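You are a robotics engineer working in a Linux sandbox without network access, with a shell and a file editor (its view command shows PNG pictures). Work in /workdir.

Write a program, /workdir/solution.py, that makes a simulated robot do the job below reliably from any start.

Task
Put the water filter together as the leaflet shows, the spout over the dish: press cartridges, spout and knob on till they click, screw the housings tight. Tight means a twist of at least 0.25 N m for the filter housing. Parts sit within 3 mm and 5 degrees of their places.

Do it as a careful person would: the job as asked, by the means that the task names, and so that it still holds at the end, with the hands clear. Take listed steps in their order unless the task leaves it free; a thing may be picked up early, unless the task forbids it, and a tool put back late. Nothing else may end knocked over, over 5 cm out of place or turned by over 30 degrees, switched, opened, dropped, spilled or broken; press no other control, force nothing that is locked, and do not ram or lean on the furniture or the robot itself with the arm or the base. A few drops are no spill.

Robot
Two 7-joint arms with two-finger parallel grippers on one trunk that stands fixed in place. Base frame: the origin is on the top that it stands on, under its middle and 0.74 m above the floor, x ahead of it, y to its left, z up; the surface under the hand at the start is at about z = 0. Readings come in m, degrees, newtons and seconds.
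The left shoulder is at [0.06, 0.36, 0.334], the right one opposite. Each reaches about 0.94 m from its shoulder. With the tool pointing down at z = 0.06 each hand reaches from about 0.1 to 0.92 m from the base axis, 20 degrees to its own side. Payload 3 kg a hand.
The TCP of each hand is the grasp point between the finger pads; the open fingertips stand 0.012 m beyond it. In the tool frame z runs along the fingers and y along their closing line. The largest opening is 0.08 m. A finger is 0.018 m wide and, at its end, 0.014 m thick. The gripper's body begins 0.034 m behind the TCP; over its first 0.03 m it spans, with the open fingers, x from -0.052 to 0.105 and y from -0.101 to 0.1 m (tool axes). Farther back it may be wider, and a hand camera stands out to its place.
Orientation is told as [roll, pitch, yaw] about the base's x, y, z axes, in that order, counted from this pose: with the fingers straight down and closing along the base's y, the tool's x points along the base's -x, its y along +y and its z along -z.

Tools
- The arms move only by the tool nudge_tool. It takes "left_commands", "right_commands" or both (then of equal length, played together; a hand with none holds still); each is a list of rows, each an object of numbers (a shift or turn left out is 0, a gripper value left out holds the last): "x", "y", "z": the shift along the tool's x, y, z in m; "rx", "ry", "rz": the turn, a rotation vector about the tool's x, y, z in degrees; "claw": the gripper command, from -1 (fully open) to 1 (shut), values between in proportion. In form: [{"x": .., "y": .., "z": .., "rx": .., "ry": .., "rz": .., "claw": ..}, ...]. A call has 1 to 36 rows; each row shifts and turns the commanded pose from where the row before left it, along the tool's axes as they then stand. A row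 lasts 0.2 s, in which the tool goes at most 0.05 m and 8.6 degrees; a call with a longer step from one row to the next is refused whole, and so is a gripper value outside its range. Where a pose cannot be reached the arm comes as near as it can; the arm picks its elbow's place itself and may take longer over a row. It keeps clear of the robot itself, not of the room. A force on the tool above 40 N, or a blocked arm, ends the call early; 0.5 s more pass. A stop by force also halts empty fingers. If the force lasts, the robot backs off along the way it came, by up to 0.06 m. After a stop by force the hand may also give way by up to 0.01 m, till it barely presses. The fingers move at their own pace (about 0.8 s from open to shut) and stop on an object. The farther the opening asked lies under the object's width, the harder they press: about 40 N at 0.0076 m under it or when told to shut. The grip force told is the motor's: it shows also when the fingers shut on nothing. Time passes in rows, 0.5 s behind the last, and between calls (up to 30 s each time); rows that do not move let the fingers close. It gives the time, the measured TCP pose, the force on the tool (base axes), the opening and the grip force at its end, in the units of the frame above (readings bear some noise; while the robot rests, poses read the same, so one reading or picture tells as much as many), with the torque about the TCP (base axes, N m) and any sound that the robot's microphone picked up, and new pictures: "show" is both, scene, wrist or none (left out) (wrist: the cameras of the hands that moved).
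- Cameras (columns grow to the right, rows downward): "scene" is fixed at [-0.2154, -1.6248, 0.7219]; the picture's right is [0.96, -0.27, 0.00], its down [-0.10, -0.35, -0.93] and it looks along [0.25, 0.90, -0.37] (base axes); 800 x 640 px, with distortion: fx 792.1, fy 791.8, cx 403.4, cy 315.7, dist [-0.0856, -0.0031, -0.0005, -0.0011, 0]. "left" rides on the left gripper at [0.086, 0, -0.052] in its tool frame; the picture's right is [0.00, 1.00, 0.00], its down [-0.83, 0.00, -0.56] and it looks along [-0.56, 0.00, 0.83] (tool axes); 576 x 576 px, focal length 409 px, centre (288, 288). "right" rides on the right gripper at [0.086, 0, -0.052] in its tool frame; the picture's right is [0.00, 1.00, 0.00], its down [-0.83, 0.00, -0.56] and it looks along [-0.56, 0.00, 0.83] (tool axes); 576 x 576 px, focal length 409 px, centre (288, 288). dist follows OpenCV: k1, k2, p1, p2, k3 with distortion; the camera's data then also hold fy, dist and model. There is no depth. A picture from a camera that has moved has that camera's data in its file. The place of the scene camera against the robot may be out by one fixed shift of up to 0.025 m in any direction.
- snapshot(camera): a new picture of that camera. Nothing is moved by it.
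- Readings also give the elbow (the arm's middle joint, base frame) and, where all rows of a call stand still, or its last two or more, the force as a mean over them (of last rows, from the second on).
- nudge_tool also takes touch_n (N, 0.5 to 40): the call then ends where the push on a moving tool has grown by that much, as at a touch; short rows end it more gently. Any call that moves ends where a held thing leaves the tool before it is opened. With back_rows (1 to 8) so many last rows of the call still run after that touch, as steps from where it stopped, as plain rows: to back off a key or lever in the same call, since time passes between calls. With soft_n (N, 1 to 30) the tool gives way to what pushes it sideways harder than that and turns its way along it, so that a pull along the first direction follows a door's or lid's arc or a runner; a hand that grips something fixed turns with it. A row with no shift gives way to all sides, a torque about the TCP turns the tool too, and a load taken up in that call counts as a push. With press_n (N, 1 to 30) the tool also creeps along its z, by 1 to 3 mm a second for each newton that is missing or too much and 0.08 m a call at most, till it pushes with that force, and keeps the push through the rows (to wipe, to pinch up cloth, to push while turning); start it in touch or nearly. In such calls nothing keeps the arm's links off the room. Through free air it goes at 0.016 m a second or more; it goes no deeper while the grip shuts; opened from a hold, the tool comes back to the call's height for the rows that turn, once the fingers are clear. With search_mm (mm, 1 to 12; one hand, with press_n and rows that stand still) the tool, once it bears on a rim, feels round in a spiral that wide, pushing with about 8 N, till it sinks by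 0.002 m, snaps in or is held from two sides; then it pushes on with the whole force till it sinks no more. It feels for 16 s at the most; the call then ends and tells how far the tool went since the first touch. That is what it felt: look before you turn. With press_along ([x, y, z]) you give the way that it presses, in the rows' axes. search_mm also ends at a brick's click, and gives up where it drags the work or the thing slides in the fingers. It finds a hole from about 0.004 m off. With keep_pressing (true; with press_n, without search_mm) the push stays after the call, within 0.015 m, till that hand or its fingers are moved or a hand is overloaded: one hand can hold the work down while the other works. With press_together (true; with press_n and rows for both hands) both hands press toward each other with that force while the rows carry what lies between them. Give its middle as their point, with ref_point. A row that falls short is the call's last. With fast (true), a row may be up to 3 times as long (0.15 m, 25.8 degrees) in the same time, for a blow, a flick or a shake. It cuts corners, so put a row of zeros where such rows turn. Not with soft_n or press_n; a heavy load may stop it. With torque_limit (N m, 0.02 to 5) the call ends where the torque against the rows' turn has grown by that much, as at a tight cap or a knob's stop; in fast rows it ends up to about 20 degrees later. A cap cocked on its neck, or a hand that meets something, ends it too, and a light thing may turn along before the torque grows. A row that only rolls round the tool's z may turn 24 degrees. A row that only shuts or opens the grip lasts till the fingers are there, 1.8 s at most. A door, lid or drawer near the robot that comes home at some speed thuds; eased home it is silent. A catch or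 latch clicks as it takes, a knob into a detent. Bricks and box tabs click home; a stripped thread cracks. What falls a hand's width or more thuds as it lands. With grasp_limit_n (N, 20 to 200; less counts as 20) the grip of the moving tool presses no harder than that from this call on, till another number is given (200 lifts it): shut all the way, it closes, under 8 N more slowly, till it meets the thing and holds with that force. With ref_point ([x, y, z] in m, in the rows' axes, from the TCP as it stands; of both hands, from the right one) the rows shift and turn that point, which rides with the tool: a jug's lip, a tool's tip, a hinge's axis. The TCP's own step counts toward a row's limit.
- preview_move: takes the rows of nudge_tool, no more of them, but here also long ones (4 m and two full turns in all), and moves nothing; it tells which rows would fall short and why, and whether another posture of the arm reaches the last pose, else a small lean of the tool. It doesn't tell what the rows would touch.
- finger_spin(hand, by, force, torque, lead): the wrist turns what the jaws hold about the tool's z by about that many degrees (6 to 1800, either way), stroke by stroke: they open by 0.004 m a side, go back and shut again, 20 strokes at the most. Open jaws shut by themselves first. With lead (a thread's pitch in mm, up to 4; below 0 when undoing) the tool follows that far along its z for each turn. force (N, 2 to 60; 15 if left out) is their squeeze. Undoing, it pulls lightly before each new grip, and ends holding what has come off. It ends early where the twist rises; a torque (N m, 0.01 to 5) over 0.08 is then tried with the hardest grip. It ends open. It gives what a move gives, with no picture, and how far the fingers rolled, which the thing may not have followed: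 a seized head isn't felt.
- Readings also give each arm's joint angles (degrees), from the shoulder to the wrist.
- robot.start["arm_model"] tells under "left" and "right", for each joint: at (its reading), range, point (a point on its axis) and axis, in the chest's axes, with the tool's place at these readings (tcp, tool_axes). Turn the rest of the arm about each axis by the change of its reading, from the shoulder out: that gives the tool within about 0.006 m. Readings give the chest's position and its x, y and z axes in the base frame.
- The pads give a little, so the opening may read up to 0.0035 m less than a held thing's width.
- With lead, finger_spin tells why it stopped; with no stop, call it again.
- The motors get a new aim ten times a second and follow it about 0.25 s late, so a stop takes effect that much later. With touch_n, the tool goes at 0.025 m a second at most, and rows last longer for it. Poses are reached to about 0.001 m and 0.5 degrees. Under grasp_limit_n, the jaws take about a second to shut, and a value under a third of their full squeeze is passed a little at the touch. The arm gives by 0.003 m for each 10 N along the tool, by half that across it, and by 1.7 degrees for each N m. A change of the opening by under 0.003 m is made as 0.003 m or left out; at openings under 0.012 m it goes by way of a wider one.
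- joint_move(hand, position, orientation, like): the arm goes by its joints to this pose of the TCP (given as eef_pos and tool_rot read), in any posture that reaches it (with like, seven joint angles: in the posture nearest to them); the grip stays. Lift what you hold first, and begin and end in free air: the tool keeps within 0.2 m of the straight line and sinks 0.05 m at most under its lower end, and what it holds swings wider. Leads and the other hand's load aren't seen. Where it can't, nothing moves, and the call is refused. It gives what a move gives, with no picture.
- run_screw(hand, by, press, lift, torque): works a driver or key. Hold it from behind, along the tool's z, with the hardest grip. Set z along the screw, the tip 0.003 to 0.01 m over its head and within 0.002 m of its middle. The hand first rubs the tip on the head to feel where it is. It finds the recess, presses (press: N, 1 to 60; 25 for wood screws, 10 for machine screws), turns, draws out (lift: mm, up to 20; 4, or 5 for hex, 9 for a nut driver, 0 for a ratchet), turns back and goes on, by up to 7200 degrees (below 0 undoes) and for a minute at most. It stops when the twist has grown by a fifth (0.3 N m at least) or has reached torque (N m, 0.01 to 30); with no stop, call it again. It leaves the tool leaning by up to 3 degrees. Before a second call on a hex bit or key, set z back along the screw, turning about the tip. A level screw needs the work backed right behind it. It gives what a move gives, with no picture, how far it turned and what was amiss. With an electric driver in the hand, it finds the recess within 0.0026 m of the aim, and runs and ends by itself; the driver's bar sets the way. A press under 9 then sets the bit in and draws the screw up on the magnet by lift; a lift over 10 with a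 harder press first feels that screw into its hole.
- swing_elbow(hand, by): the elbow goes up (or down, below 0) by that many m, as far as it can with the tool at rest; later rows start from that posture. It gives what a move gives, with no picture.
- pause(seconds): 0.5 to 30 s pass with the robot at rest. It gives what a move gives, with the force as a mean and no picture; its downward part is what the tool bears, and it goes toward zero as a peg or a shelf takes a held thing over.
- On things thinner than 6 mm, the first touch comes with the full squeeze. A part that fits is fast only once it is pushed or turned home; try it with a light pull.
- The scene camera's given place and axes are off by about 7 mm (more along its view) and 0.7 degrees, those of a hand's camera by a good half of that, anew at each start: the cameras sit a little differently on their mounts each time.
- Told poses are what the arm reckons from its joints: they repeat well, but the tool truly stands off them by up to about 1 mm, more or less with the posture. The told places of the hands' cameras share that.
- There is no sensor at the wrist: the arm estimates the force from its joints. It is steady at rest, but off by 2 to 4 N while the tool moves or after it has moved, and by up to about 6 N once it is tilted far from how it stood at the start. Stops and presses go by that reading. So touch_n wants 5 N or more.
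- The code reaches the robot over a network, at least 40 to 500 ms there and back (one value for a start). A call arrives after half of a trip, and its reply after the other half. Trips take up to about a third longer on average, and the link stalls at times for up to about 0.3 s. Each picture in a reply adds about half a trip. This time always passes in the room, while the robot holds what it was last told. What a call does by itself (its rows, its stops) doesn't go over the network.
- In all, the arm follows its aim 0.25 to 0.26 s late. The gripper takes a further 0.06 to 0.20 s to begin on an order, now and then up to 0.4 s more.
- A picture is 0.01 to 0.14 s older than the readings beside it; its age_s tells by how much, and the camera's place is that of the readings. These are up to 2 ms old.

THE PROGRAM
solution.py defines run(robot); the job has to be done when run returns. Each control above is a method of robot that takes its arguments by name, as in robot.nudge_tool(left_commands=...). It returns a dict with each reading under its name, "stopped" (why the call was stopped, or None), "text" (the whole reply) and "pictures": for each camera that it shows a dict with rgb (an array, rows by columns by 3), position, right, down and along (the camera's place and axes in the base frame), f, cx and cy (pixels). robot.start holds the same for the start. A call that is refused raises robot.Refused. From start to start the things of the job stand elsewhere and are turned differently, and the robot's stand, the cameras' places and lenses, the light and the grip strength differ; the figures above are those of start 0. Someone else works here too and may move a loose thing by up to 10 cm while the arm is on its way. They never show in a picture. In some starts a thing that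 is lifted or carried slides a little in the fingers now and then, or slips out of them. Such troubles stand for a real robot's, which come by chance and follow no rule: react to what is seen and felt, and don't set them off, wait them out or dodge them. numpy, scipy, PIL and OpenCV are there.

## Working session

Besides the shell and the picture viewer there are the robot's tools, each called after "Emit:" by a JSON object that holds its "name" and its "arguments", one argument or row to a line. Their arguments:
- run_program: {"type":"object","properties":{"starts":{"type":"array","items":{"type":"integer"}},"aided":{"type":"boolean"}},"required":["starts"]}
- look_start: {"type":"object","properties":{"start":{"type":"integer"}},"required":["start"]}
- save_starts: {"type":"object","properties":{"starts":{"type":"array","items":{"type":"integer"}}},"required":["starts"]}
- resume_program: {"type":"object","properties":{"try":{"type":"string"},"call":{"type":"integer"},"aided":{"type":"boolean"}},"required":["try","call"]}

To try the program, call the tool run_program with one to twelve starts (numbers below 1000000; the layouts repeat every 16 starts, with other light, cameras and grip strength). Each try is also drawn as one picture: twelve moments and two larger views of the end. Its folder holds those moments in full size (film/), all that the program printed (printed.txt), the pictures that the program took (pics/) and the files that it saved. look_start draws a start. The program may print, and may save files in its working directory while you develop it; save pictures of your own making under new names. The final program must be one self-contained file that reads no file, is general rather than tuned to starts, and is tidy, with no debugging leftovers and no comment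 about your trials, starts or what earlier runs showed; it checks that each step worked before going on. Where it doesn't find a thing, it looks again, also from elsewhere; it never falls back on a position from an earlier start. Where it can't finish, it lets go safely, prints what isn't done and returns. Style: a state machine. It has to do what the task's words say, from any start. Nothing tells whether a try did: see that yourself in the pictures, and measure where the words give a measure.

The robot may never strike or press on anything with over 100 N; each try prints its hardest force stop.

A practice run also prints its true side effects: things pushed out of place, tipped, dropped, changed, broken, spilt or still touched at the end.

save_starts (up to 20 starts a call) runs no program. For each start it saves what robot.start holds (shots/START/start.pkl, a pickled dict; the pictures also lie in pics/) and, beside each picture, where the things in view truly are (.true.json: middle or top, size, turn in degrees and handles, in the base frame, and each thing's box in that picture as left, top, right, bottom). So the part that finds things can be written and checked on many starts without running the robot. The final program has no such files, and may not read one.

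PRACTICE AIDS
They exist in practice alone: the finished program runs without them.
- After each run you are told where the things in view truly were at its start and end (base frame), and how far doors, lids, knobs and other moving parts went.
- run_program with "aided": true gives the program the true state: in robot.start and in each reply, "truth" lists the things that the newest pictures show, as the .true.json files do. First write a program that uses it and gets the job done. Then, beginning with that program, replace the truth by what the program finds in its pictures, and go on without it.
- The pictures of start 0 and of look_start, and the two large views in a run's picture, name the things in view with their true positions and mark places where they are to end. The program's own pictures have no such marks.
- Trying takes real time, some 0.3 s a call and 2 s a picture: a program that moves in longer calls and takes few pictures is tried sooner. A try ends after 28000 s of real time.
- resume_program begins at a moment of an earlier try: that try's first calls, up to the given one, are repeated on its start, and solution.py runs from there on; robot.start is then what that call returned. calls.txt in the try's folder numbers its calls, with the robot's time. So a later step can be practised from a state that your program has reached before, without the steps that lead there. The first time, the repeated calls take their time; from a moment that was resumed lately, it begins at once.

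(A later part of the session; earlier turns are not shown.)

```bash
cd /workdir && cat src/00_head.py src/10_geometry.py src/45_shapes.py
```

```text
"""Puts a three-stage water filter together with two arms."""
import itertools
import math
from dataclasses import dataclass, replace
from enum import Enum, auto
from functools import cached_property

import cv2
import numpy as np
from scipy.ndimage import map_coordinates
from scipy.spatial import ConvexHull
from scipy.spatial.transform import Rotation
# ---------------------------------------------------------------------------
# Poses: 4 x 4 matrices in the base frame; leading axes hold whole batches.
# ---------------------------------------------------------------------------
UP = np.array([0.0, 0.0, 1.0])
TOOL_DOWN = np.diag([-1.0, 1.0, -1.0, 1.0])


def shift(x=0.0, y=0.0, z=0.0):
    offset = np.stack(np.broadcast_arrays(x, y, z), -1)
    pose = np.tile(np.eye(4), offset.shape[:-1] + (1, 1))
    pose[..., :3, 3] = offset
    return pose


def spin(axis, angle):
    """A turn about the x, y or z axis (0, 1, 2), in radians."""
    angle = np.asarray(angle, float)
    i, j = (axis + 1) % 3, (axis + 2) % 3
    pose = np.tile(np.eye(4), angle.shape + (1, 1))
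    pose[..., i, i] = pose[..., j, j] = np.cos(angle)
    pose[..., j, i] = np.sin(angle)
    pose[..., i, j] = -np.sin(angle)
    return pose


def turn(axis, degrees):
    return spin(axis, np.radians(degrees))


def make_pose(place, rotation):
    pose = shift(*np.moveaxis(np.asarray(place, float), -1, 0))
    pose[..., :3, :3] = rotation
    return pose


def small_motion(six):
    """The pose that shifts by the first three numbers and turns by the last three."""
    return make_pose(six[:3], Rotation.from_rotvec(six[3:]).as_matrix())


def invert(pose):
    back = np.swapaxes(pose[..., :3, :3], -1, -2)
    return make_pose(-(back @ pose[..., :3, 3:])[..., 0], back)


def carry(pose, points):
    return points @ np.swapaxes(pose[..., :3, :3], -1, -2) + pose[..., None, :3, 3]


def moved(pose, offset):
    return shift(*np.moveaxis(np.asarray(offset, float), -1, 0)) @ pose


def origin(pose):
    return pose[..., :3, 3]


def length(vector):
    return np.sqrt((vector * vector).sum(-1))


def unit(vector):
    return vector / np.maximum(length(vector), 1e-12)[..., None]


def wrap(angle):
    return (angle + np.pi) % (2 * np.pi) - np.pi


def turn_between(start, end):
    """The rotation vector from one pose to the other, in the axes of the first."""
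    change = np.swapaxes(start[..., :3, :3], -1, -2) @ end[..., :3, :3]
    return Rotation.from_matrix(change.reshape(-1, 3, 3)).as_rotvec().reshape(change.shape[:-1])


def differ(first, second, distance, degrees):
    return length(origin(first) - origin(second)) > distance or np.degrees(length(turn_between(first, second))) > degrees


def line(start, end, step=0.03, degrees=7.0):
    """Evenly spaced poses on the straight way, without the start."""
    rotation, offset = turn_between(start, end), origin(end) - origin(start)
    count = max(1, math.ceil(length(offset) / step), math.ceil(np.degrees(length(rotation)) / degrees))
    share = np.arange(1, count + 1)[:, None] / count
    return make_pose(origin(start) + share * offset,
                     start[:3, :3] @ Rotation.from_rotvec(share * rotation).as_matrix())


def polyline(corners, step=0.03, degrees=7.0):
    return np.concatenate([line(a, b, step, degrees) for a, b in zip(corners, corners[1:])])


def grid(*axes):
    """Every combination of the given values, as one flat array for each axis."""
    return [a.ravel() for a in np.meshgrid(*axes, indexing="ij")]
# ---------------------------------------------------------------------------
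# The things on the table. A part's frame lies in the middle of the end that
# goes down when it is fitted, with z up along its axis.
# ---------------------------------------------------------------------------
DECK, NECK_TOP = 0.030, 0.0525
NECKS = [(0.008, y) for y in (0.140, 0.055, -0.030)]
LABELS = [(-0.041, y) for _, y in NECKS]
RECESS, SPOUT_POST, KNOB_POST = (-0.021, -0.102), (0.034, -0.102), (0.020, -0.158)
UPRIGHT = np.eye(4)
MIXES = {"red": (1, -0.5, -0.5), "green": (-0.5, 1, -0.5), "blue": (-1, 0, 1), "wood": (1, 0, -1),
         "white": GREY, "black": tuple(-share for share in GREY), "busy": GREY}

TABLE = box((-1, 2), (-2, 2), (-1, 0))
TRUNK = [post(0, 0, 0, 0.04, 0.054), box((-0.11, 0.035), (-0.035, 0.035), (0.03, 0.125)),
         rod((-0.02, 0, 0.1), (-0.18, 0, 0.8), 0.04)]
for shoulder_y in (0.36, -0.36):
    TRUNK += [post(0.06, shoulder_y, 0, 0.14, 0.075), post(0.06, shoulder_y, 0.14, 0.22, 0.062),
              post(0.06, shoulder_y, 0.22, 0.40, 0.1), rod((0.06, shoulder_y, 0.32), (0.1, shoulder_y * 0.65, 0.32), 0.075),
              box((-0.1, 0.07), (shoulder_y - 0.1, shoulder_y + 0.1), (0, 0.015)),
              box((-0.09, 0.06), (shoulder_y - 0.08, shoulder_y + 0.08), (0, 0.1))]


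def rectangle(x, y, z, half_x, half_y):
    return [(x + i * half_x, y + j * half_y, z) for i, j in ((-1, -1), (1, -1), (1, 1), (-1, 1))]


def chamfered(radius, height, foot, head):
    """The profile of a cylinder whose rims are cut back by so much."""
    return [(0, 0), (radius - foot, 0), (radius, foot), (radius, height - head), (radius - head, height), (0, height)]


class Shape:
    """What a thing looks like: its colour cue, its solids and the ways it can lie (pose, headings)."""

    def __init__(self, name, cue, solids, lies):
        self.name, self.cue, self.solids, self.lies = name, cue, solids, lies
        self.mix, self.signed, self.shiny = MIXES[cue], cue not in ("busy", "white"), False
        self.contrast, self.tolerance = 6 if cue in ("black", "busy") else 10, 0.0006
        corners = np.vstack([solid.corners for solid in solids])
        self.middle = (corners.min(0) + corners.max(0)) / 2

    def creases(self, eye):
        """The lines in view that lie within the outline."""
        return []


class Fixture(Shape):
    """A shape whose outline is a fixed set of lines."""

    def __init__(self, name, cue, solids, headings, lines, inside, outside):
        super().__init__(name, cue, solids, [(UPRIGHT, headings)])
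        self.signed, self.lines = False, joined(lines)
        self.inside, self.outside = joined(inside)[0], joined(outside)[0]

    def probes(self, lie):
        """Points that bear the shape's cue, and points round it that don't."""
        return self.inside, self.outside

    def outline(self, eye):
        return self.lines


class Round(Shape):
    """A turned shape.

    Its profile runs in (radius, z) from the inside of its foot outward, up and inward.
    Seams are circles that show on its flank; plate is the radius of one on its top.
    """

    def __init__(self, name, cue, profile, rolls=True, seams=(), plate=None):
        self.profile, self.seams, self.plate = np.array(profile, float), seams, plate
        self.radius, self.height = self.profile.max(0).tolist()
        self.flipped = shift(z=self.height) @ turn(0, 180)
        self.lying = shift(z=self.radius) @ turn(1, 90) @ shift(z=-self.height / 2)
        super().__init__(name, cue, [post(0, 0, 0, self.height, self.radius)],
                         [(UPRIGHT, [0])] + [(self.lying, range(0, 180, 10))] * rolls)
        size = min(self.radius, self.height / 2)
        spread = circle(0, 0, 0, self.radius - size, 1 if size == self.radius else 24)
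        levels = np.linspace(size, self.height - size, 1 + math.ceil((self.height - 2 * size) / size * 1.5))
        self.balls = np.array([(x, y, z, size) for x, y, _ in spread for z in levels])

    def leaning(self, degrees):
        """The pose in which it leans by that much on one of its rims."""
        pose = turn(1, degrees)
        return moved(pose, -carry(pose, self.solids[0].corners)[:, 2].min() * UP)

    def probes(self, lie):
        floor = lie[2, 3] - (self.radius if lie[2, 2] < 0.5 else 0)
        if lie[2, 2] < 0.5:
            inside = [trace(rectangle(0, 0, self.radius, self.height / 2 - 0.004, self.radius * share), 0.008)
                      for share in (0.2, 0.75)]
            outside = [trace(rectangle(0, 0, self.radius, self.height / 2 + 0.009, self.radius + 0.007), 0.008)]
        elif self.profile[0, 0] > 0:
            inside = [trace(circle(0, 0, self.height, self.radius - 0.0025), 0.006)]
            outside = [trace(circle(0, 0, self.height, self.radius + step), 0.01) for step in (-0.013, 0.008)]
        else:
            inside = [trace(circle(0, 0, z, self.radius * share), 0.008)
                      for z, share in ((self.height, 0.3), (self.height, 0.75), (self.height / 2, 0.6))]
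            outside = [trace(circle(0, 0, self.height, self.radius + 0.008), 0.008)]
        return joined(inside)[0] + floor * UP, joined(outside)[0] + floor * UP

    @cached_property
    def outward(self):
        return circle(0, 0, 0, 1, max(24, round(1600 * self.radius)))

    def outline(self, eye):
        """The rims and flanks that part the faces turned to the eye from the others."""
        out, lines = self.outward, []
        radii, heights = self.profile.T
        facing = ((out @ eye - radii[:-1, None]) * np.diff(heights)[:, None]
                  - ((eye[2] - heights[:-1]) * np.diff(radii))[:, None]) > 0
        for i in range(int(radii[0] == 0), len(facing)):
            if not (self.plate and eye[2] > self.height and heights[i] == self.height):
                way = facing[i - 1].astype(int) - facing[i]
                lines.append(((out * radii[i] + UP * heights[i])[way != 0], (np.cross(UP, out) * way[:, None])[way != 0]))
            if heights[i + 1] - heights[i] > 0.004 and np.hypot(*eye[:2]) > radii[i] * 1.05:
                for side in (1, -1):
                    angle = math.atan2(eye[1], eye[0]) + side * math.acos(radii[i] / np.hypot(*eye[:2]))
                    ends = [(radii[i] * math.cos(angle), radii[i] * math.sin(angle), z) for z in heights[i:i + 2]]
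                    lines.append(trace(ends[::-side], 0.003, closed=False))
        return joined(lines)

    def creases(self, eye):
        out = self.outward
        front = out[out @ eye > self.radius]
        lines = [(front * radius + UP * z, np.cross(UP, front)) for radius, z in self.seams
                 if 0.003 < z < self.height - 0.003 or (eye[2] - z) * (z - self.height / 2) > 0]
        if self.plate and eye[2] > self.height:
            lines += [(out * self.plate + UP * self.height, np.cross(UP, out))] * 2
        return lines


class Grille(Round):
    """The dish with its slots, which run along x."""

    def __init__(self, dish):
        super().__init__(dish.name, dish.cue, dish.profile, plate=dish.plate)
        end = circle(0, 0, self.height, 0.00125, 12)[np.arange(-3, 4)]
        self.slots = [np.vstack([end + (half, 0, 0), (end + (half, 0, 0)) * [-1, -1, 1]]) + (0, 0.0058 * row, 0)
                      for row, half in enumerate((0.0101, 0.0153, 0.0179, 0.0187, 0.0179, 0.0153, 0.0101), -3)]
        self.marks = [trace(slot, 0.003) for slot in self.slots]

    def creases(self, eye):
        return super().creases(eye) + self.marks


class Spout(Shape):
    """A collar and a bent tube; the hook points along -x."""

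    def __init__(self):
        self.radius, self.height, self.gauge, self.loop = 0.013, 0.15, 0.004, shift(-0.028, 0, 0.118)
        bend = np.radians(np.arange(0, 181, 30))
        arc = np.stack([0.028 * (np.cos(bend) - 1), 0 * bend, 0.118 + 0.028 * np.sin(bend)], -1)
        self.spine = np.vstack([[0, 0, 0.04], arc, [-0.056, 0, 0.108]])
        self.collar = Round("collar", "busy", chamfered(self.radius, 0.04, 0.0005, 0.0015))
        fine = np.radians(np.arange(0, 181, 5))
        self.tube = trace(np.vstack([self.spine[0], np.stack(
            [0.028 * (np.cos(fine) - 1), 0 * fine, 0.118 + 0.028 * np.sin(fine)], -1), self.spine[-1]]), 0.003, False)
        lying = [shift(-0.075, 0, 0.013) @ turn(1, 93.6) @ turn(2, side) for side in (90, -90)]
        super().__init__("spout", "busy", self.collar.solids + [rod(a, b, 0.0045) for a, b in zip(self.spine, self.spine[1:])],
                         [(lie, range(0, 360, 5)) for lie in lying] + [(UPRIGHT, range(0, 360, 15))])
        self.shiny, self.tolerance = True, 0.001
        self.balls = np.vstack([self.collar.balls, np.insert(self.tube[0][::3], 3, self.gauge, 1)])

    def probes(self, lie):
        points, along = (column[::3] for column in self.tube)
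        across = np.cross(along, [0, 1, 0]) if lie[2, 2] < 0.5 else np.array([0, 1, 0])
        collar = np.array([(x, 0, z) for x in (-0.007, 0.007) for z in (0.005, 0.015, 0.025, 0.035)])
        outside = [points + 0.013 * across, points - 0.013 * across, collar * [3.2, 1, 1]]
        return carry(lie, np.vstack([points, collar])), carry(lie, np.vstack(outside))

    def outline(self, eye):
        points, along = self.tube
        across = unit(np.cross(along, eye - points)) * self.gauge
        clear = np.abs((unit(eye - points) * along).sum(1)) < 0.93
        points, along = joined([self.collar.outline(eye)] + [((points + side * across)[clear], -side * along[clear]) for side in (1, -1)])
        shown = ~np.any([solid.hides(eye, points, 0.02) for solid in self.solids], 0)
        return points[shown], along[shown]


def on_leaflet(*spots):
    """Points of the leaflet's slanted face, given across it and up it."""
    return [(up * 0.5, across, up * 0.866) for across, up in spots]


BASE = Fixture(
    "base", "white",
    [box((-0.058, 0.058), (-0.185, 0.185), (0, DECK)), box((-0.013, 0.013), (-0.208, 0.208), (0, 0.007)),
     post(*SPOUT_POST, DECK, 0.0503, 0.006), post(*KNOB_POST, DECK, 0.044, 0.005)]
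    + [post(*neck, DECK, NECK_TOP, 0.0235) for neck in NECKS],
    range(-60, 61, 2),
    [trace(rectangle(0, 0, DECK, 0.058, 0.185), 0.008), trace(circle(*RECESS, DECK, 0.0293, 72), 0.006)]
    + [trace(rectangle(*label, DECK, 0.0097, 0.025), 0.006) for label in LABELS]
    + [trace(circle(*neck, NECK_TOP, 0.020, 72), 0.005) for neck in NECKS],
    [trace(rectangle(0, 0, DECK, 0.05, 0.177), 0.03)], [trace(rectangle(0, 0, DECK, 0.07, 0.2), 0.03)])
RULES = ([trace(on_leaflet((-0.202, up), (0.202, up)), 0.012, False) for up in (0.001, 0.010, 0.097, 0.185)]
         + [trace(on_leaflet((y, 0.010), (y, 0.185)), 0.012, False) for y in (-0.21, -0.202, -0.0675, 0.0675, 0.202, 0.21)])
LEAFLET = Fixture(
    "leaflet", "busy", [Solid([(x, y, z) for y in (-0.21, 0.21) for x, z in ((0, 0), (0.153, 0.265), (0.193, 0))])],
    range(-45, 46, 1), RULES, RULES + [trace(on_leaflet((-0.19, 0.045), (0.19, 0.045)), 0.012, False)],
    [trace([(-0.014, -0.21, 0), (-0.014, 0.21, 0)], 0.012, False)]
    + [trace(on_leaflet((y, 0), (y, 0.15)), 0.012, False) for y in (-0.225, 0.225)])
REST = Fixture(
    "spout rest", "wood", [box((-0.045, 0.045), (-0.035, 0.035), (0, 0.008)), box((-0.025, 0.025), (-0.006, 0.006), (0, 0.028))],
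    range(0, 180, 6), [trace(rectangle(0, 0, 0.008, 0.045, 0.035), 0.005)],
    [trace(rectangle(0, 0, 0.008, 0.04, 0.03), 0.01)], [trace(rectangle(0, 0, 0.008, 0.051, 0.041), 0.01)])

RING = Round("seal ring", "red", [(0.0249, 0), (0.0293, 0), (0.0293, 0.008), (0.0249, 0.008), (0.0249, 0)], rolls=False)
CARTRIDGES = [Round(f"{colour} cartridge", colour, chamfered(0.0171, 0.085, 0.0008, 0.0006), seams=[(0.0167, 0.0004), (0.0167, 0.0847)])
              for colour in ("white", "black", "green")]
HOUSING = Round("housing", "blue", chamfered(0.0282, 0.098, 0.0001, 0.0022), seams=[(0.028, 0.016), (0.028, 0.09)])
DISH = Round("dish", "busy", chamfered(0.028, 0.02, 0.001, 0.001), plate=0.025)
GRILLE = Grille(DISH)
KNOB = Round("knob", "blue", chamfered(0.0145, 0.026, 0.0002, 0.002))
SPOUT = Spout()
```

```bash
cd /workdir && cat dev/rv.py; python3 dev/rv.py 031_start38 87 63 53; cat src/40_vision.py
```

```text
import sys; sys.path.insert(0,'/workdir/dev')
from lib import *
import pickle
def rundir(r): return sorted(glob.glob(f'/workdir/runs/{r}*'),key=len)[0]
def getview(r,n):
    d=pickle.load(open(rundir(r)+'/view%03d.pkl'%n,'rb')); p=dict(d['pic']); p['rgb']=cv2.imdecode(p['rgb'],cv2.IMREAD_COLOR)
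    c=Camera(); c.error=d['error']; c.calibrated=True; v=View(p,c,d['tool'],d['width']); v.d=d
    W=World()
    for t,P,k in zip(W.things,d['things'],d['seats']): t.put(P); t.seat=None if k is None else W.seats[k]
    part=None if d['part'] is None else W.things[d['part']]
    if d['hold'] is not None: part.put(d['tool']@invert(d['hold']))
    return v,W,part
def getplanner(r,n):
    v,W,part=getview(r,n)
    class R: start=pickle.load(open(rundir(r)+'/start.pkl','rb'))
    arms=[Arm(R,h) for h in('left','right')]
    for a,(p,q) in zip(arms,v.d['arms']): a.pose,a.posture=p,q
    return v,W,part,arms,Planner(W,arms)
def dots(v,shape,pose,solids,im,col=(0,255,255)):
    for q in visible_outline(v,shape,pose,solids)[1]: cv2.circle(im,tuple(np.round(q*16).astype(int)),12,col,-1,cv2.LINE_AA,4)
if __name__=='__main__':
    ims=[]
    for a in sys.argv[2:]:
        r,n=a.split(':') if ':' in a else (sys.argv[1],a); v,W,part=getview(r,int(n)); im=v.rgb[...,::-1].copy()
        if part is not None and part.pose is not None: dots(v,part.shape,part.pose,W.solids(part),im)
        im=cv2.flip(im,-1) if 0 else im; cv2.putText(im,n+' '+v.d['state'],(5,20),0,0.7,(0,0,255),2); ims.append(im)
    tile(ims,3 if len(ims)!=4 else 2)
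# ---------------------------------------------------------------------------
# Pictures, and fitting the outlines of known shapes to their edges.
# ---------------------------------------------------------------------------
GREY = (1 / 3, 1 / 3, 1 / 3)
RIPPLE = "ripple"


class Camera:
    """A hand's camera; error is its true pose as seen from its told one."""

    MOUNT = make_pose([0.086, 0, -0.052], np.array([[0, 1, 0], [-0.8264, 0, -0.563], [-0.563, 0, 0.8264]]).T)

    def __init__(self):
        self.error = np.eye(4)
        self.calibrated = False


class View:
    """One picture of a hand's camera."""

    def __init__(self, picture, camera, tool, width):
        axes = np.array([picture["right"], picture["down"], picture["along"]]).T
        self.told = make_pose(picture["position"], Rotation.from_matrix(axes).as_matrix())
        self.camera, self.tool = camera, tool
        self.focal, self.centre = picture["f"], np.array([picture["cx"], picture["cy"]]) - 0.5
        self.rgb = np.asarray(picture["rgb"], np.uint8)
        self.size = np.array(self.rgb.shape[1::-1])
        self.fingers = [finger.placed(tool) for finger in fingers(width)]
        self.channels, self.masks = {}, {}

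    @property
    def pose(self):
        return self.told @ self.camera.error

    def project(self, points):
        local = carry(invert(self.pose), points)
        return local[..., :2] / np.maximum(local[..., 2:], 1e-3) * self.focal + self.centre

    def shows(self, points, solids):
        """Which points lie in the picture with nothing in front of them."""
        pixels, eye = self.project(points), origin(self.pose)
        shown = ((pixels > 3) & (pixels < self.size - 4)).all(-1)
        low, high = np.vstack([points, eye]).min(0), np.vstack([points, eye]).max(0)
        for solid in solids:
            if (solid.low < high).all() and (solid.high > low).all():
                shown &= ~solid.hides(eye, points)
        return shown & (sample(self.finger_mask, pixels) < 0.5)

    def paint(self, solids, margin=0):
        """A mask of the pixels that the solids cover."""
        mask = np.zeros(self.rgb.shape[:2], np.uint8)
        for solid in solids:
            if (carry(invert(self.pose), solid.corners)[:, 2] > 0.005).any():
                corners = np.clip(self.project(solid.corners), -3e4, 3e4)
                cv2.fillConvexPoly(mask, cv2.convexHull(np.round(corners).astype(np.int32)), 1)
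        return cv2.dilate(mask, np.ones((2 * margin + 1,) * 2, np.uint8))

    @property
    def finger_mask(self):
        margin = 15 if self.camera.calibrated else 35
        if margin not in self.masks:
            self.masks[margin] = self.paint(self.fingers, margin)
        return self.masks[margin]

    @cached_property
    def balanced(self):
        """The picture with the colour cast taken out, judged by its nearly grey pixels."""
        rgb = self.rgb.astype(np.float32)
        pixels = rgb[::6, ::6].reshape(-1, 3) + 1
        grey = pixels[(pixels.min(1) > 0.72 * pixels.max(1)) & (pixels.max(1) < 245) & (pixels.min(1) > 25)]
        cast = np.median(grey / grey.mean(1, keepdims=True), 0) if len(grey) > 50 else np.ones(3)
        return cv2.GaussianBlur(rgb / cast.astype(np.float32), (0, 0), 0.7)

    def channel(self, mix):
        if mix not in self.channels:
            self.channels[mix] = self.ripple() if mix is RIPPLE else self.balanced @ np.float32(mix)
        return self.channels[mix]

    def ripple(self):
        """From 0 on plain ground to 100 where the brightness changes within a few millimetres."""
        grey, scale = np.log(self.channel(GREY) + 15), self.focal / max(origin(self.pose)[2], 0.2)
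        change = np.abs(grey - cv2.GaussianBlur(grey, (0, 0), 0.0018 * scale))
        return 100 * ramp(cv2.GaussianBlur(change, (0, 0), 0.0012 * scale), 0.015, 0.06)


def ramp(value, low, high):
    return np.clip((value - low) / (high - low), 0, 1)


def sample(image, pixels):
    return map_coordinates(image, [pixels[..., 1], pixels[..., 0]], order=1, mode="nearest", output=np.float32)


def trace(corners, spacing, closed=True):
    """Points and directions along a polygon."""
    corners = np.asarray(corners, float)
    corners = np.vstack([corners, corners[:1]]) if closed else corners
    sides = np.diff(corners, axis=0)
    ends = np.concatenate([[0], np.cumsum(length(sides))])
    count = max(4, round(ends[-1] / spacing))
    marks = (np.arange(count) + 0.5) * ends[-1] / count
    index = np.searchsorted(ends, marks) - 1
    return corners[index] + unit(sides)[index] * (marks - ends[index])[:, None], unit(sides)[index]


def joined(traces):
    return tuple(np.vstack(column) for column in zip(*traces))


@dataclass
class Edges:
    """Where the edges of a picture lie against the expected outline."""
    points: np.ndarray
    pulls: np.ndarray
    offsets: np.ndarray
    found: np.ndarray

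    def rows(self, frame):
        """How the offsets depend on a small motion of the points, given in the frame's axes."""
        pulls = self.pulls @ frame[:3, :3]
        return np.hstack([pulls, np.cross(carry(invert(frame), self.points), pulls)])

    def weights(self, reach):
        return self.found / (1 + (self.offsets / max(0.6, reach / 4)) ** 2)


def visible_outline(view, shape, pose, solids):
    """The shape's edge points in view, their pixels, their outward directions in the picture, and which of them are creases."""
    eye = carry(invert(pose), origin(view.pose)[None])[0]
    outline = shape.outline(eye)
    points, directions = joined([outline] + shape.creases(eye))
    points, directions = carry(pose, points), directions @ pose[:3, :3].T
    shown = np.flatnonzero(view.shows(points, solids))
    points, directions = points[shown], directions[shown]
    pixels = view.project(points)
    return points, pixels, unit(view.project(points + 1e-4 * directions) - pixels)[:, ::-1] * [1, -1], shown >= len(outline[0])


def best_slip(view, shape, pose, reach):
    """The shift of the picture that lays the most edges on the shape's outline."""
    _, pixels, normals, _ = visible_outline(view, shape, pose, [])
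    smooth = cv2.GaussianBlur(view.channel(GREY), (0, 0), 1.0)
    slopes = np.pad(np.stack(np.gradient(smooth)[::-1], -1), [(reach, reach), (reach, reach), (0, 0)])
    votes = np.zeros((2 * reach + 1,) * 2)
    for (column, row), normal in zip(np.round(pixels).astype(int), normals):
        votes += np.minimum(np.abs(slopes[row:row + len(votes), column:column + len(votes)] @ normal), 12)
    return np.array(np.unravel_index(votes.argmax(), votes.shape))[::-1] - reach


def falls(image, across, along):
    """How the image falls over 2 pixels, along each row of spots across an edge."""
    profiles = sum(sample(image, across + side * along[:, None]) for side in (-1.5, 0, 1.5)) / 3
    return profiles[:, :-4] - profiles[:, 4:]


def outermost(fall, strongest, contrast):
    """The last clear peak in each row: on a mirroring thing, the stronger ones may be reflections."""
    peaks = (fall > 1.5 * contrast) & (fall > 0.15 * fall.max(1, keepdims=True))
    peaks[:, 1:] &= fall[:, 1:] >= fall[:, :-1]
    return np.where(peaks.any(1), fall.shape[1] - 1 - peaks[:, ::-1].argmax(1), strongest)


def find_edges(view, shape, pose, solids, reach, slip=(0, 0)):
    """Searches across the shape's outline, up to reach pixels to either side."""
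    points, pixels, normals, creased = visible_outline(view, shape, pose, solids)
    steps = np.arange(-reach - 1.5, reach + 1.6, 0.5)
    along = normals[:, ::-1] * [1, -1]
    across = pixels[:, None] + slip + normals[:, None] * steps[:, None]
    fall, steps = falls(view.channel(shape.mix), across, along), steps[2:-2]
    fall = fall if shape.signed else np.abs(fall)
    if creased.any():
        fall[creased] = np.maximum(np.abs(fall[creased]), np.abs(falls(view.channel(GREY), across[creased], along[creased])))
    best = (fall * (1 - 0.4 * (steps / steps[-1]) ** 2)).argmax(1)
    if shape.shiny:
        best = outermost(fall, best, shape.contrast)
    peak = fall[np.arange(len(best)), best]
    shares = np.maximum(fall - 0.7 * peak[:, None], 0) * (np.abs(steps - steps[best, None]) < 1.6)
    offsets = (shares * steps).sum(1) / (shares.sum(1) + 1e-9) + normals @ slip
    found = np.clip(peak / shape.contrast - 0.5, 0, 1) * (best > 0) * (best < len(steps) - 1)
    pulls = np.stack([((view.project(points + 1e-5 * axis) - pixels) * normals).sum(1) / 1e-5
                      for axis in np.eye(3)], -1)
    return Edges(points, pulls, offsets, found)


def fit(shape, pose, views, solids, freedom, frame=None, search=0.006):
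    """Moves the shape onto its edges in the views.

    Freedom tells how far it may shift (m) and turn (rad) along the axes of the frame.
    Returns the pose and the share of the outline in view that is borne out by edges.
    """
    frame = shift(*carry(pose, shape.middle[None])[0]) if frame is None else frame
    motion, stiffness = np.zeros(6), np.diag(1 / np.square(freedom))
    for share in (1, 0.7, 0.5, 0.3, 0.2, 0.1, 0.1):
        now = frame @ small_motion(motion) @ invert(frame) @ pose
        matrix, pull, borne, total = stiffness.copy(), -stiffness @ motion, 0, 0
        for view in views:
            scale = view.focal / length(origin(now) - origin(view.pose))
            reach = max(2.0, max(share * search, 1.5 * shape.tolerance) * scale)
            edges = find_edges(view, shape, now, solids, reach)
            rows, weights = edges.rows(frame), edges.weights(reach) / 4
            matrix += rows.T @ (rows * weights[:, None])
            pull += rows.T @ (edges.offsets * weights)
            borne += (edges.found * (np.abs(edges.offsets) < max(1.2, shape.tolerance * scale))).sum()
            total += len(edges.points)
        motion += np.linalg.solve(matrix, pull)
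    return frame @ small_motion(motion) @ invert(frame) @ pose, borne / max(total, 20)
```

View /workdir/v/a.png

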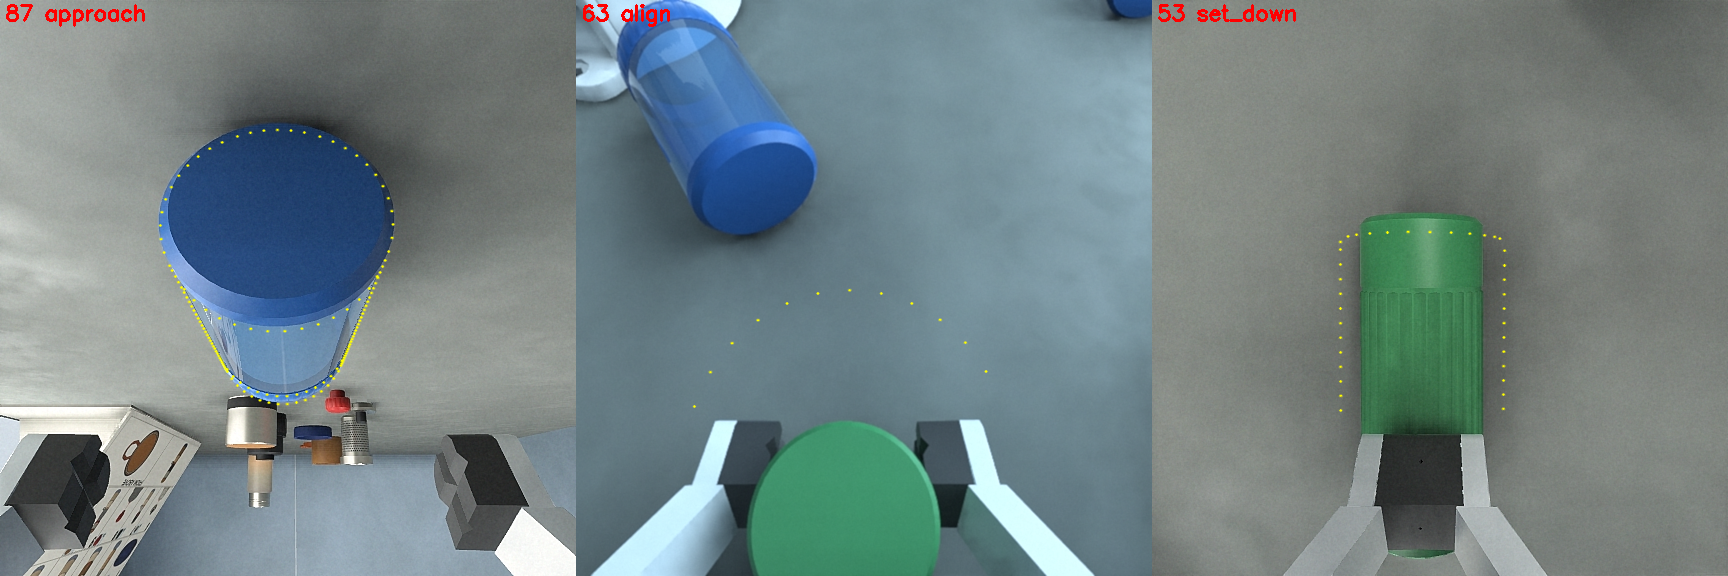

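```bash
cd /workdir && cat src/60_arm.py src/64_grips.py; grep -n -A12 "PLAN 576s" runs/031_start38/log.txt | cut -c1-200; grep -n -A8 "PLAN 995s" runs/031_start36/log.txt | cut -c1-200
```

```text
# ---------------------------------------------------------------------------
# One arm: its body, its readings and its moves.
# ---------------------------------------------------------------------------
class Halt(Exception):
    """A move didn't go as planned; the text tells how."""


PALM = np.vstack([
    balls_at((-0.012, 0.012), np.linspace(-0.095, 0.095, 11), -0.042, 0.011),
    balls_at(0, np.linspace(-0.08, 0.08, 5), -0.075, 0.031), balls_at(0, (-0.065, 0.065), -0.128, 0.034),
    [(-0.04, 0, -0.064, 0.022), (0.094, 0, -0.064, 0.026), (0.06, 0, -0.08, 0.015)],
    balls_at(0, 0, (-0.13, -0.17, -0.21, -0.25), 0.05)])
FINGER_BALLS = np.vstack([
    balls_at((-0.008, 0.008), (0.001, 0.013), 0.011, 0.001), balls_at((-0.004, 0.004), (0.005, 0.009), 0.006, 0.005),
    [(0, 0.007, -0.003, 0.009), (0, 0.01, -0.014, 0.01), (0, 0.014, -0.026, 0.013)]])
# The right arm's links; the left arm is its mirror image.
LINK_BALLS = {
    2: np.array([(0, 0, -0.1, 0.065), (0.0825, 0.055, 0, 0.065), (0.0825, -0.055, 0, 0.065)]),
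    3: np.array([(-0.0825, 0.09, 0, 0.065)]),
    4: np.array([(0, 0, -0.23, 0.065), (0, 0.05, -0.16, 0.05), (0, 0.08, -0.08, 0.04), (0, 0.07, 0, 0.055)]),
    5: np.array([(0, 0, 0, 0.058), (0.05, 0.01, 0, 0.055)])}

BODY_GUARD = np.vstack([balls_at(0, (-0.055, 0, 0.055), -0.055, 0.157), balls_at(0, 0, (-0.14, -0.2), 0.16), [(0.086, 0, -0.052, 0.118)]])


def near_body(tools):
    """Whether the hand is nearer to an arm's column than the robot allows."""
    x, y, z, room = np.moveaxis(carry_balls(tools, BODY_GUARD), -1, 0)
    return ((np.hypot(x - 0.06, np.abs(y) - 0.36) < room) & (z < 0.45)).any(-1)


def hand_balls(width):
    finger = FINGER_BALLS + [0, width / 2, 0, 0]
    return np.vstack([finger, finger * [1, -1, 1, 1], PALM])


def tips_height(tools, width):
    balls = carry_balls(tools, hand_balls(width)[:-len(PALM)])
    return (balls[..., 2] - balls[..., 3]).min(-1)


class Arm:
    def __init__(self, robot, hand):
        self.robot, self.hand, self.side = robot, hand, 1 if hand == "left" else -1
        self.chain = Chain(robot.start["arm_model"][hand], np.array(robot.start["chest position"]))
        self.camera, self.clicked, self.stuck = Camera(), False, False
        self.park = shift(0.25, 0.72 * self.side, 0.46) @ turn(2, 50 * self.side) @ TOOL_DOWN
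        self.read(robot.start)

    def read(self, reply):
        rotation = Rotation.from_euler("xyz", reply[f"{self.hand}_tool_rot"], degrees=True).as_matrix()
        self.pose = make_pose(reply[f"{self.hand}_eef_pos"], rotation) @ TOOL_DOWN
        self.posture = self.chain.posture(np.array(reply[f"{self.hand}_joint angles"]))
        self.width = reply[f"{self.hand}_width"]
        heard = reply.get("text", "").partition("heard:")[2].partition("\n")[0]
        if "snap" in heard or "pop" in heard:
            self.clicked = heard.rfind("snap") > heard.rfind("pop")
        return reply

    @property
    def parked(self):
        return length(origin(self.pose) - origin(self.park)) < 0.05

    def easiest(self, pose):
        postures = self.chain.solve(pose)
        return postures[self.chain.strain(postures).argmin()]

    def link_balls(self, postures):
        frames = self.chain.frames(postures)
        return np.concatenate([carry_balls(frames[..., i, :, :], balls * [1, 1 if i % 2 else -self.side, 1, 1])
                               for i, balls in LINK_BALLS.items()], -2)

    def rows(self, poses):
        steps = invert(np.concatenate([self.pose[None], poses[:-1]])) @ poses
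        numbers = np.hstack([origin(steps), np.degrees(turn_between(np.eye(4), steps))])
        return [dict(zip(("x", "y", "z", "rx", "ry", "rz"), row)) for row in numbers.tolist()]

    def nudge(self, rows, **options):
        return self.read(self.robot.nudge_tool(**{f"{self.hand}_commands": rows}, **options))

    def in_reach(self, poses, *onward):
        """Asks the robot whether the arm can follow the poses without meeting its own body."""
        marks = np.unique(np.linspace(0, len(poses) - 1, 24).round().astype(int))
        reply = self.robot.preview_move(**{f"{self.hand}_commands": self.rows(np.array([*poses[marks], *onward]))})
        return "every row is in reach" in reply["text"]

    def travel(self, poses, exactly=True):
        rows = self.rows(np.concatenate([line(self.pose, poses[0], 0.048, 8.4), poses[1:]])) + [{}, {}]
        for first in range(0, len(rows), 36):
            reply = self.nudge(rows[first:first + 36])
            if reply["stopped"]:
                raise Halt(reply["stopped"])
        if exactly and differ(self.pose, poses[-1], 0.012, 3.5):
            raise Halt("the arm fell short")

    def go(self, pose, step=0.03):
        self.travel(line(self.pose, pose, step))

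    def rise(self, height):
        self.go(moved(self.pose, height * UP))

    def follow(self, route, *onward):
        """Takes the route, after making sure that the arm can go on to the poses behind it."""
        for leg in route.legs:
            last = leg is route.legs[-1]
            if last and route.hop is not None:
                for posture in np.linspace(self.posture, route.hop, 1 + math.ceil(np.abs(route.hop - self.posture).max()))[1:]:
                    self.hop(posture)
            if not self.in_reach(leg, *onward * last):
                raise Halt("the way is out of reach")
            self.travel(leg)

    def hop(self, posture):
        """Changes to another posture, high above the table."""
        pose = self.chain.tool(posture)
        angles = Rotation.from_matrix((pose @ TOOL_DOWN)[:3, :3]).as_euler("xyz", degrees=True)
        reply = self.read(self.robot.joint_move(hand=self.hand, position=origin(pose).tolist(), orientation=angles.tolist(),
                                                like=self.chain.readings(posture).tolist()))
        if reply["stopped"]:
            raise Halt(reply["stopped"])

    def feel(self, pose, step=0.01, force=7):
        """Moves to the pose or until the hand meets something. Returns how far it fell short."""
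        step = max(step, length(origin(pose) - origin(self.pose)) / 30)
        self.nudge(self.rows(line(self.pose, pose, step)), touch_n=force)
        return float(length(origin(pose) - origin(self.pose)))

    def press(self, force, **options):
        """Presses straight down, then takes most of the strain off the arm again."""
        self.nudge([{}] * 8, press_n=force, press_along=(-UP @ self.pose[:3, :3]).tolist(), **options)
        if not options:
            self.nudge(self.rows(moved(self.pose, 0.0002 * force * UP)[None]))

    def twist(self, degrees, torque):
        """Turns a housing along its thread. Returns whether it stopped at that torque."""
        reply = self.robot.finger_spin(hand=self.hand, by=degrees, force=15, torque=torque, lead=math.copysign(3, degrees))
        return "rose to the torque" in self.read(reply)["text"]

    def grip(self, width, seconds=0.2):
        """Opens or shuts the fingers, and waits so long."""
        self.nudge([{"claw": float(np.clip(1 - width / 0.04, -1, 1))}] + [{}] * round(seconds / 0.2))

    def holds(self, width):
        return self.width > 0.002 and abs(self.width - width) < 0.0045

    def look(self):
        picture = self.robot.snapshot(camera=self.hand)["pictures"][self.hand]
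        return View(picture, self.camera, self.pose, self.width)
# ---------------------------------------------------------------------------
# The ways to hold each part.
# ---------------------------------------------------------------------------
@dataclass(eq=False)
class Grip:
    """The tool's pose in the part's frame and the width it holds, and whether the part can be fitted or stood up so."""
    tool: np.ndarray
    width: float
    cost: float
    fits: bool = False
    stands: bool = True

    @property
    def openings(self):
        return min(self.width + 0.022, 0.08), self.width + 0.009


def both_ways(place, tilt, width, cost, fits=False, azimuth=0):
    """Two grips at a place, the hand leaning by the tilt toward -x, with the camera toward the foot or away from it."""
    tool = turn(2, azimuth) @ shift(*place) @ turn(1, -tilt) @ TOOL_DOWN
    return [Grip(tool, width, cost, fits), Grip(tool @ turn(2, 180), width, cost + 0.3 * (tilt > 40), fits)]


def side_grips(shape, heights, tilts, width, lift=0.002, cost=0.0, azimuth=0):
    """Grips across a lying part that leave the palm clear of it; the first height and tilt are the best."""
    grips = [grip for i, z in enumerate(heights) for tilt in tilts for grip in both_ways(
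        (-lift, 0, z), tilt, width, cost + 0.15 * i + abs(tilt - tilts[0]) / 120, azimuth=azimuth)]
    return [grip for grip in grips if clearance(shape.solids, carry_balls(grip.tool, PALM)).min() > -0.002]


RING_WALL = (0.0265, 0.004)


def ring_grips():
    """Across the ring's wall, the fingertips just clear of the table."""
    return [grip for tilt, z in ((0, 0.016), (12, 0.0175), (25, 0.0165), (40, 0.0168)) for side in ((1, -1) if tilt else (1,))
            for grip in both_ways((0, RING_WALL[0], z), side * tilt, 0.005, tilt / 10, tilt < 20)]


def spout_grips():
    """From the top when it stands; across the collar, the tube or the hook, as deep as the table allows, when it lies on either side."""
    grips = both_ways((-0.002, 0, 0.125), 0, 0.008, 0, True)
    grips[0].cost += 3  # The hook would hide the collar from the camera.
    grips += side_grips(SPOUT, (0.122, 0.1), (-20, 20, -40, -60), 0.008, 0, 2.0)
    for azimuth, (lie, _) in zip((-90, 90), SPOUT.lies):
        across = (side_grips(SPOUT, [0.02], (90, 100, 80, 110, 70, 122, 135), 0.026, 0.003, 1.0, azimuth)
                  + side_grips(SPOUT, (0.09, 0.105, 0.072, 0.054), (80, 70, 90), 0.008, 0.002, 0, azimuth))
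        for roll in (-10, 10):
            across += side_grips(SPOUT, [0.02], (90, 105, 120), 0.026, 0.003, 2.0, azimuth + roll)
        for bend in (30, 60, 75, 90, 105, 120, 150):
            spot = lie @ SPOUT.loop @ turn(1, -bend) @ shift(0.028)
            plumb = moved(spin(2, math.atan2(spot[1, 2], spot[0, 2])), origin(spot) + 0.002 * UP) @ TOOL_DOWN
            across += [Grip(invert(lie) @ plumb @ turn(2, half) @ turn(1, tilt), 0.008, 2 + bend / 100 + abs(tilt) / 30, stands=False)
                       for half in (0, 180) for tilt in (0, 14, -14)]
        for grip in across:
            lift = 0.0012 - tips_height(lie @ grip.tool, 0.03)
            grips += [grip] + [replace(grip, tool=invert(lie) @ shift(z=lift) @ lie @ grip.tool, cost=grip.cost + 60 * lift)] * int(lift > 0)
    return grips


def cylinder_grips(shape):
    width, top = 2 * shape.radius, shape.height
    if shape in (DISH, KNOB):
        low = 0.0215 if shape is DISH else 0.017
        grips = [grip for tilt in (0, 10, 20, 32, 45, 58)
                 for grip in both_ways((0, 0, max(low, tilt / 2300) + (tilt > 0) * 0.002), tilt, width, tilt / 30, tilt < 40)]
        return grips + side_grips(shape, [top / 2], (90, 70, 110, 45, 135), width, 0.003, 1.0) + [
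            Grip(shape.flipped @ grip.tool, width, grip.cost + 1) for grip in grips]
    if shape is HOUSING:
        grips = both_ways((0, 0, top - 0.006), 0, width - 0.001, 0, True)[:1]
    else:
        grips = (both_ways((0, 0, top - 0.0335), 0, width, 0, True)[:1] + both_ways((0, 0, top - 0.018), 0, width, 1.5, True)[:1]
                 + both_ways((0, 0, top - 0.018), 20, width, 2, True))
    heights = (top - 0.016, top - 0.03, top / 2, 0.03, 0.016)
    by_the_ends = [grip for z, tilts in ((top - 0.008, (40, 30)), (0.008, (140, 150)))
                   for grip in side_grips(shape, [z], tilts, width, 0.004, 2.0)]
    return grips + side_grips(shape, heights, (48, 60, 75, 90, 105, 120, 132), width) + by_the_ends


GRIPS = {RING: ring_grips(), SPOUT: spout_grips(), **{shape: cylinder_grips(shape) for shape in [HOUSING, DISH, KNOB] + CARTRIDGES}}
85:PLAN 576s right green cartridge at [0.365 0.202 0.017] grip z55 tilt 60 -> lie
86-   v51 appro d(-1.0 0.8 -0.0) turn 0 sup 1.00 truth-fit (1.3 0.2 -0.1)
87-   width 0.0324
88-   v52 fit green d(-0.5 -0.2 0.6) rot[ 0 -3  0] sup 1.00 truth-fit (0.6 -0.0 -0.4)
89-   feel off (0.9 3.5 8.5)
90-!! Setback: the place isn't free
91-   (v53 in set_down)
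92-RECOVER
93-LOOK_AGAIN
94-PLAN 635s right green cartridge at [0.199 0.055 0.017] grip z42 tilt 60 -> up
95-   v57 appro d(-0.6 0.1 0.0) turn 0 sup 0.88 truth-fit (1.4 -0.3 -0.1)
96-   width 0.0321
97-   stopped: stopped in row 5 (right hand): the held thing left the tool; the commanded pose is now the measured one
130:PLAN 995s right housing at [0.243 0.378 0.028] grip z16 tilt 105 -> lie
131-!! hop off 6.0
132-   hop err 2.0
133-   v73 appro d(-0.1 -0.2 -0.0) turn 0 sup 0.91 truth-fit (-0.7 0.2 -0.2)
134-   width 0.0550
135-   v74 fit housi d(0.2 0.1 1.0) rot[0 0 0] sup 0.95 truth-fit (-0.8 0.6 -0.3)
136-   feel off (0.8 1.0 3.9)
137-!! Setback: the place isn't free
138-   (v75 in set_down)
```

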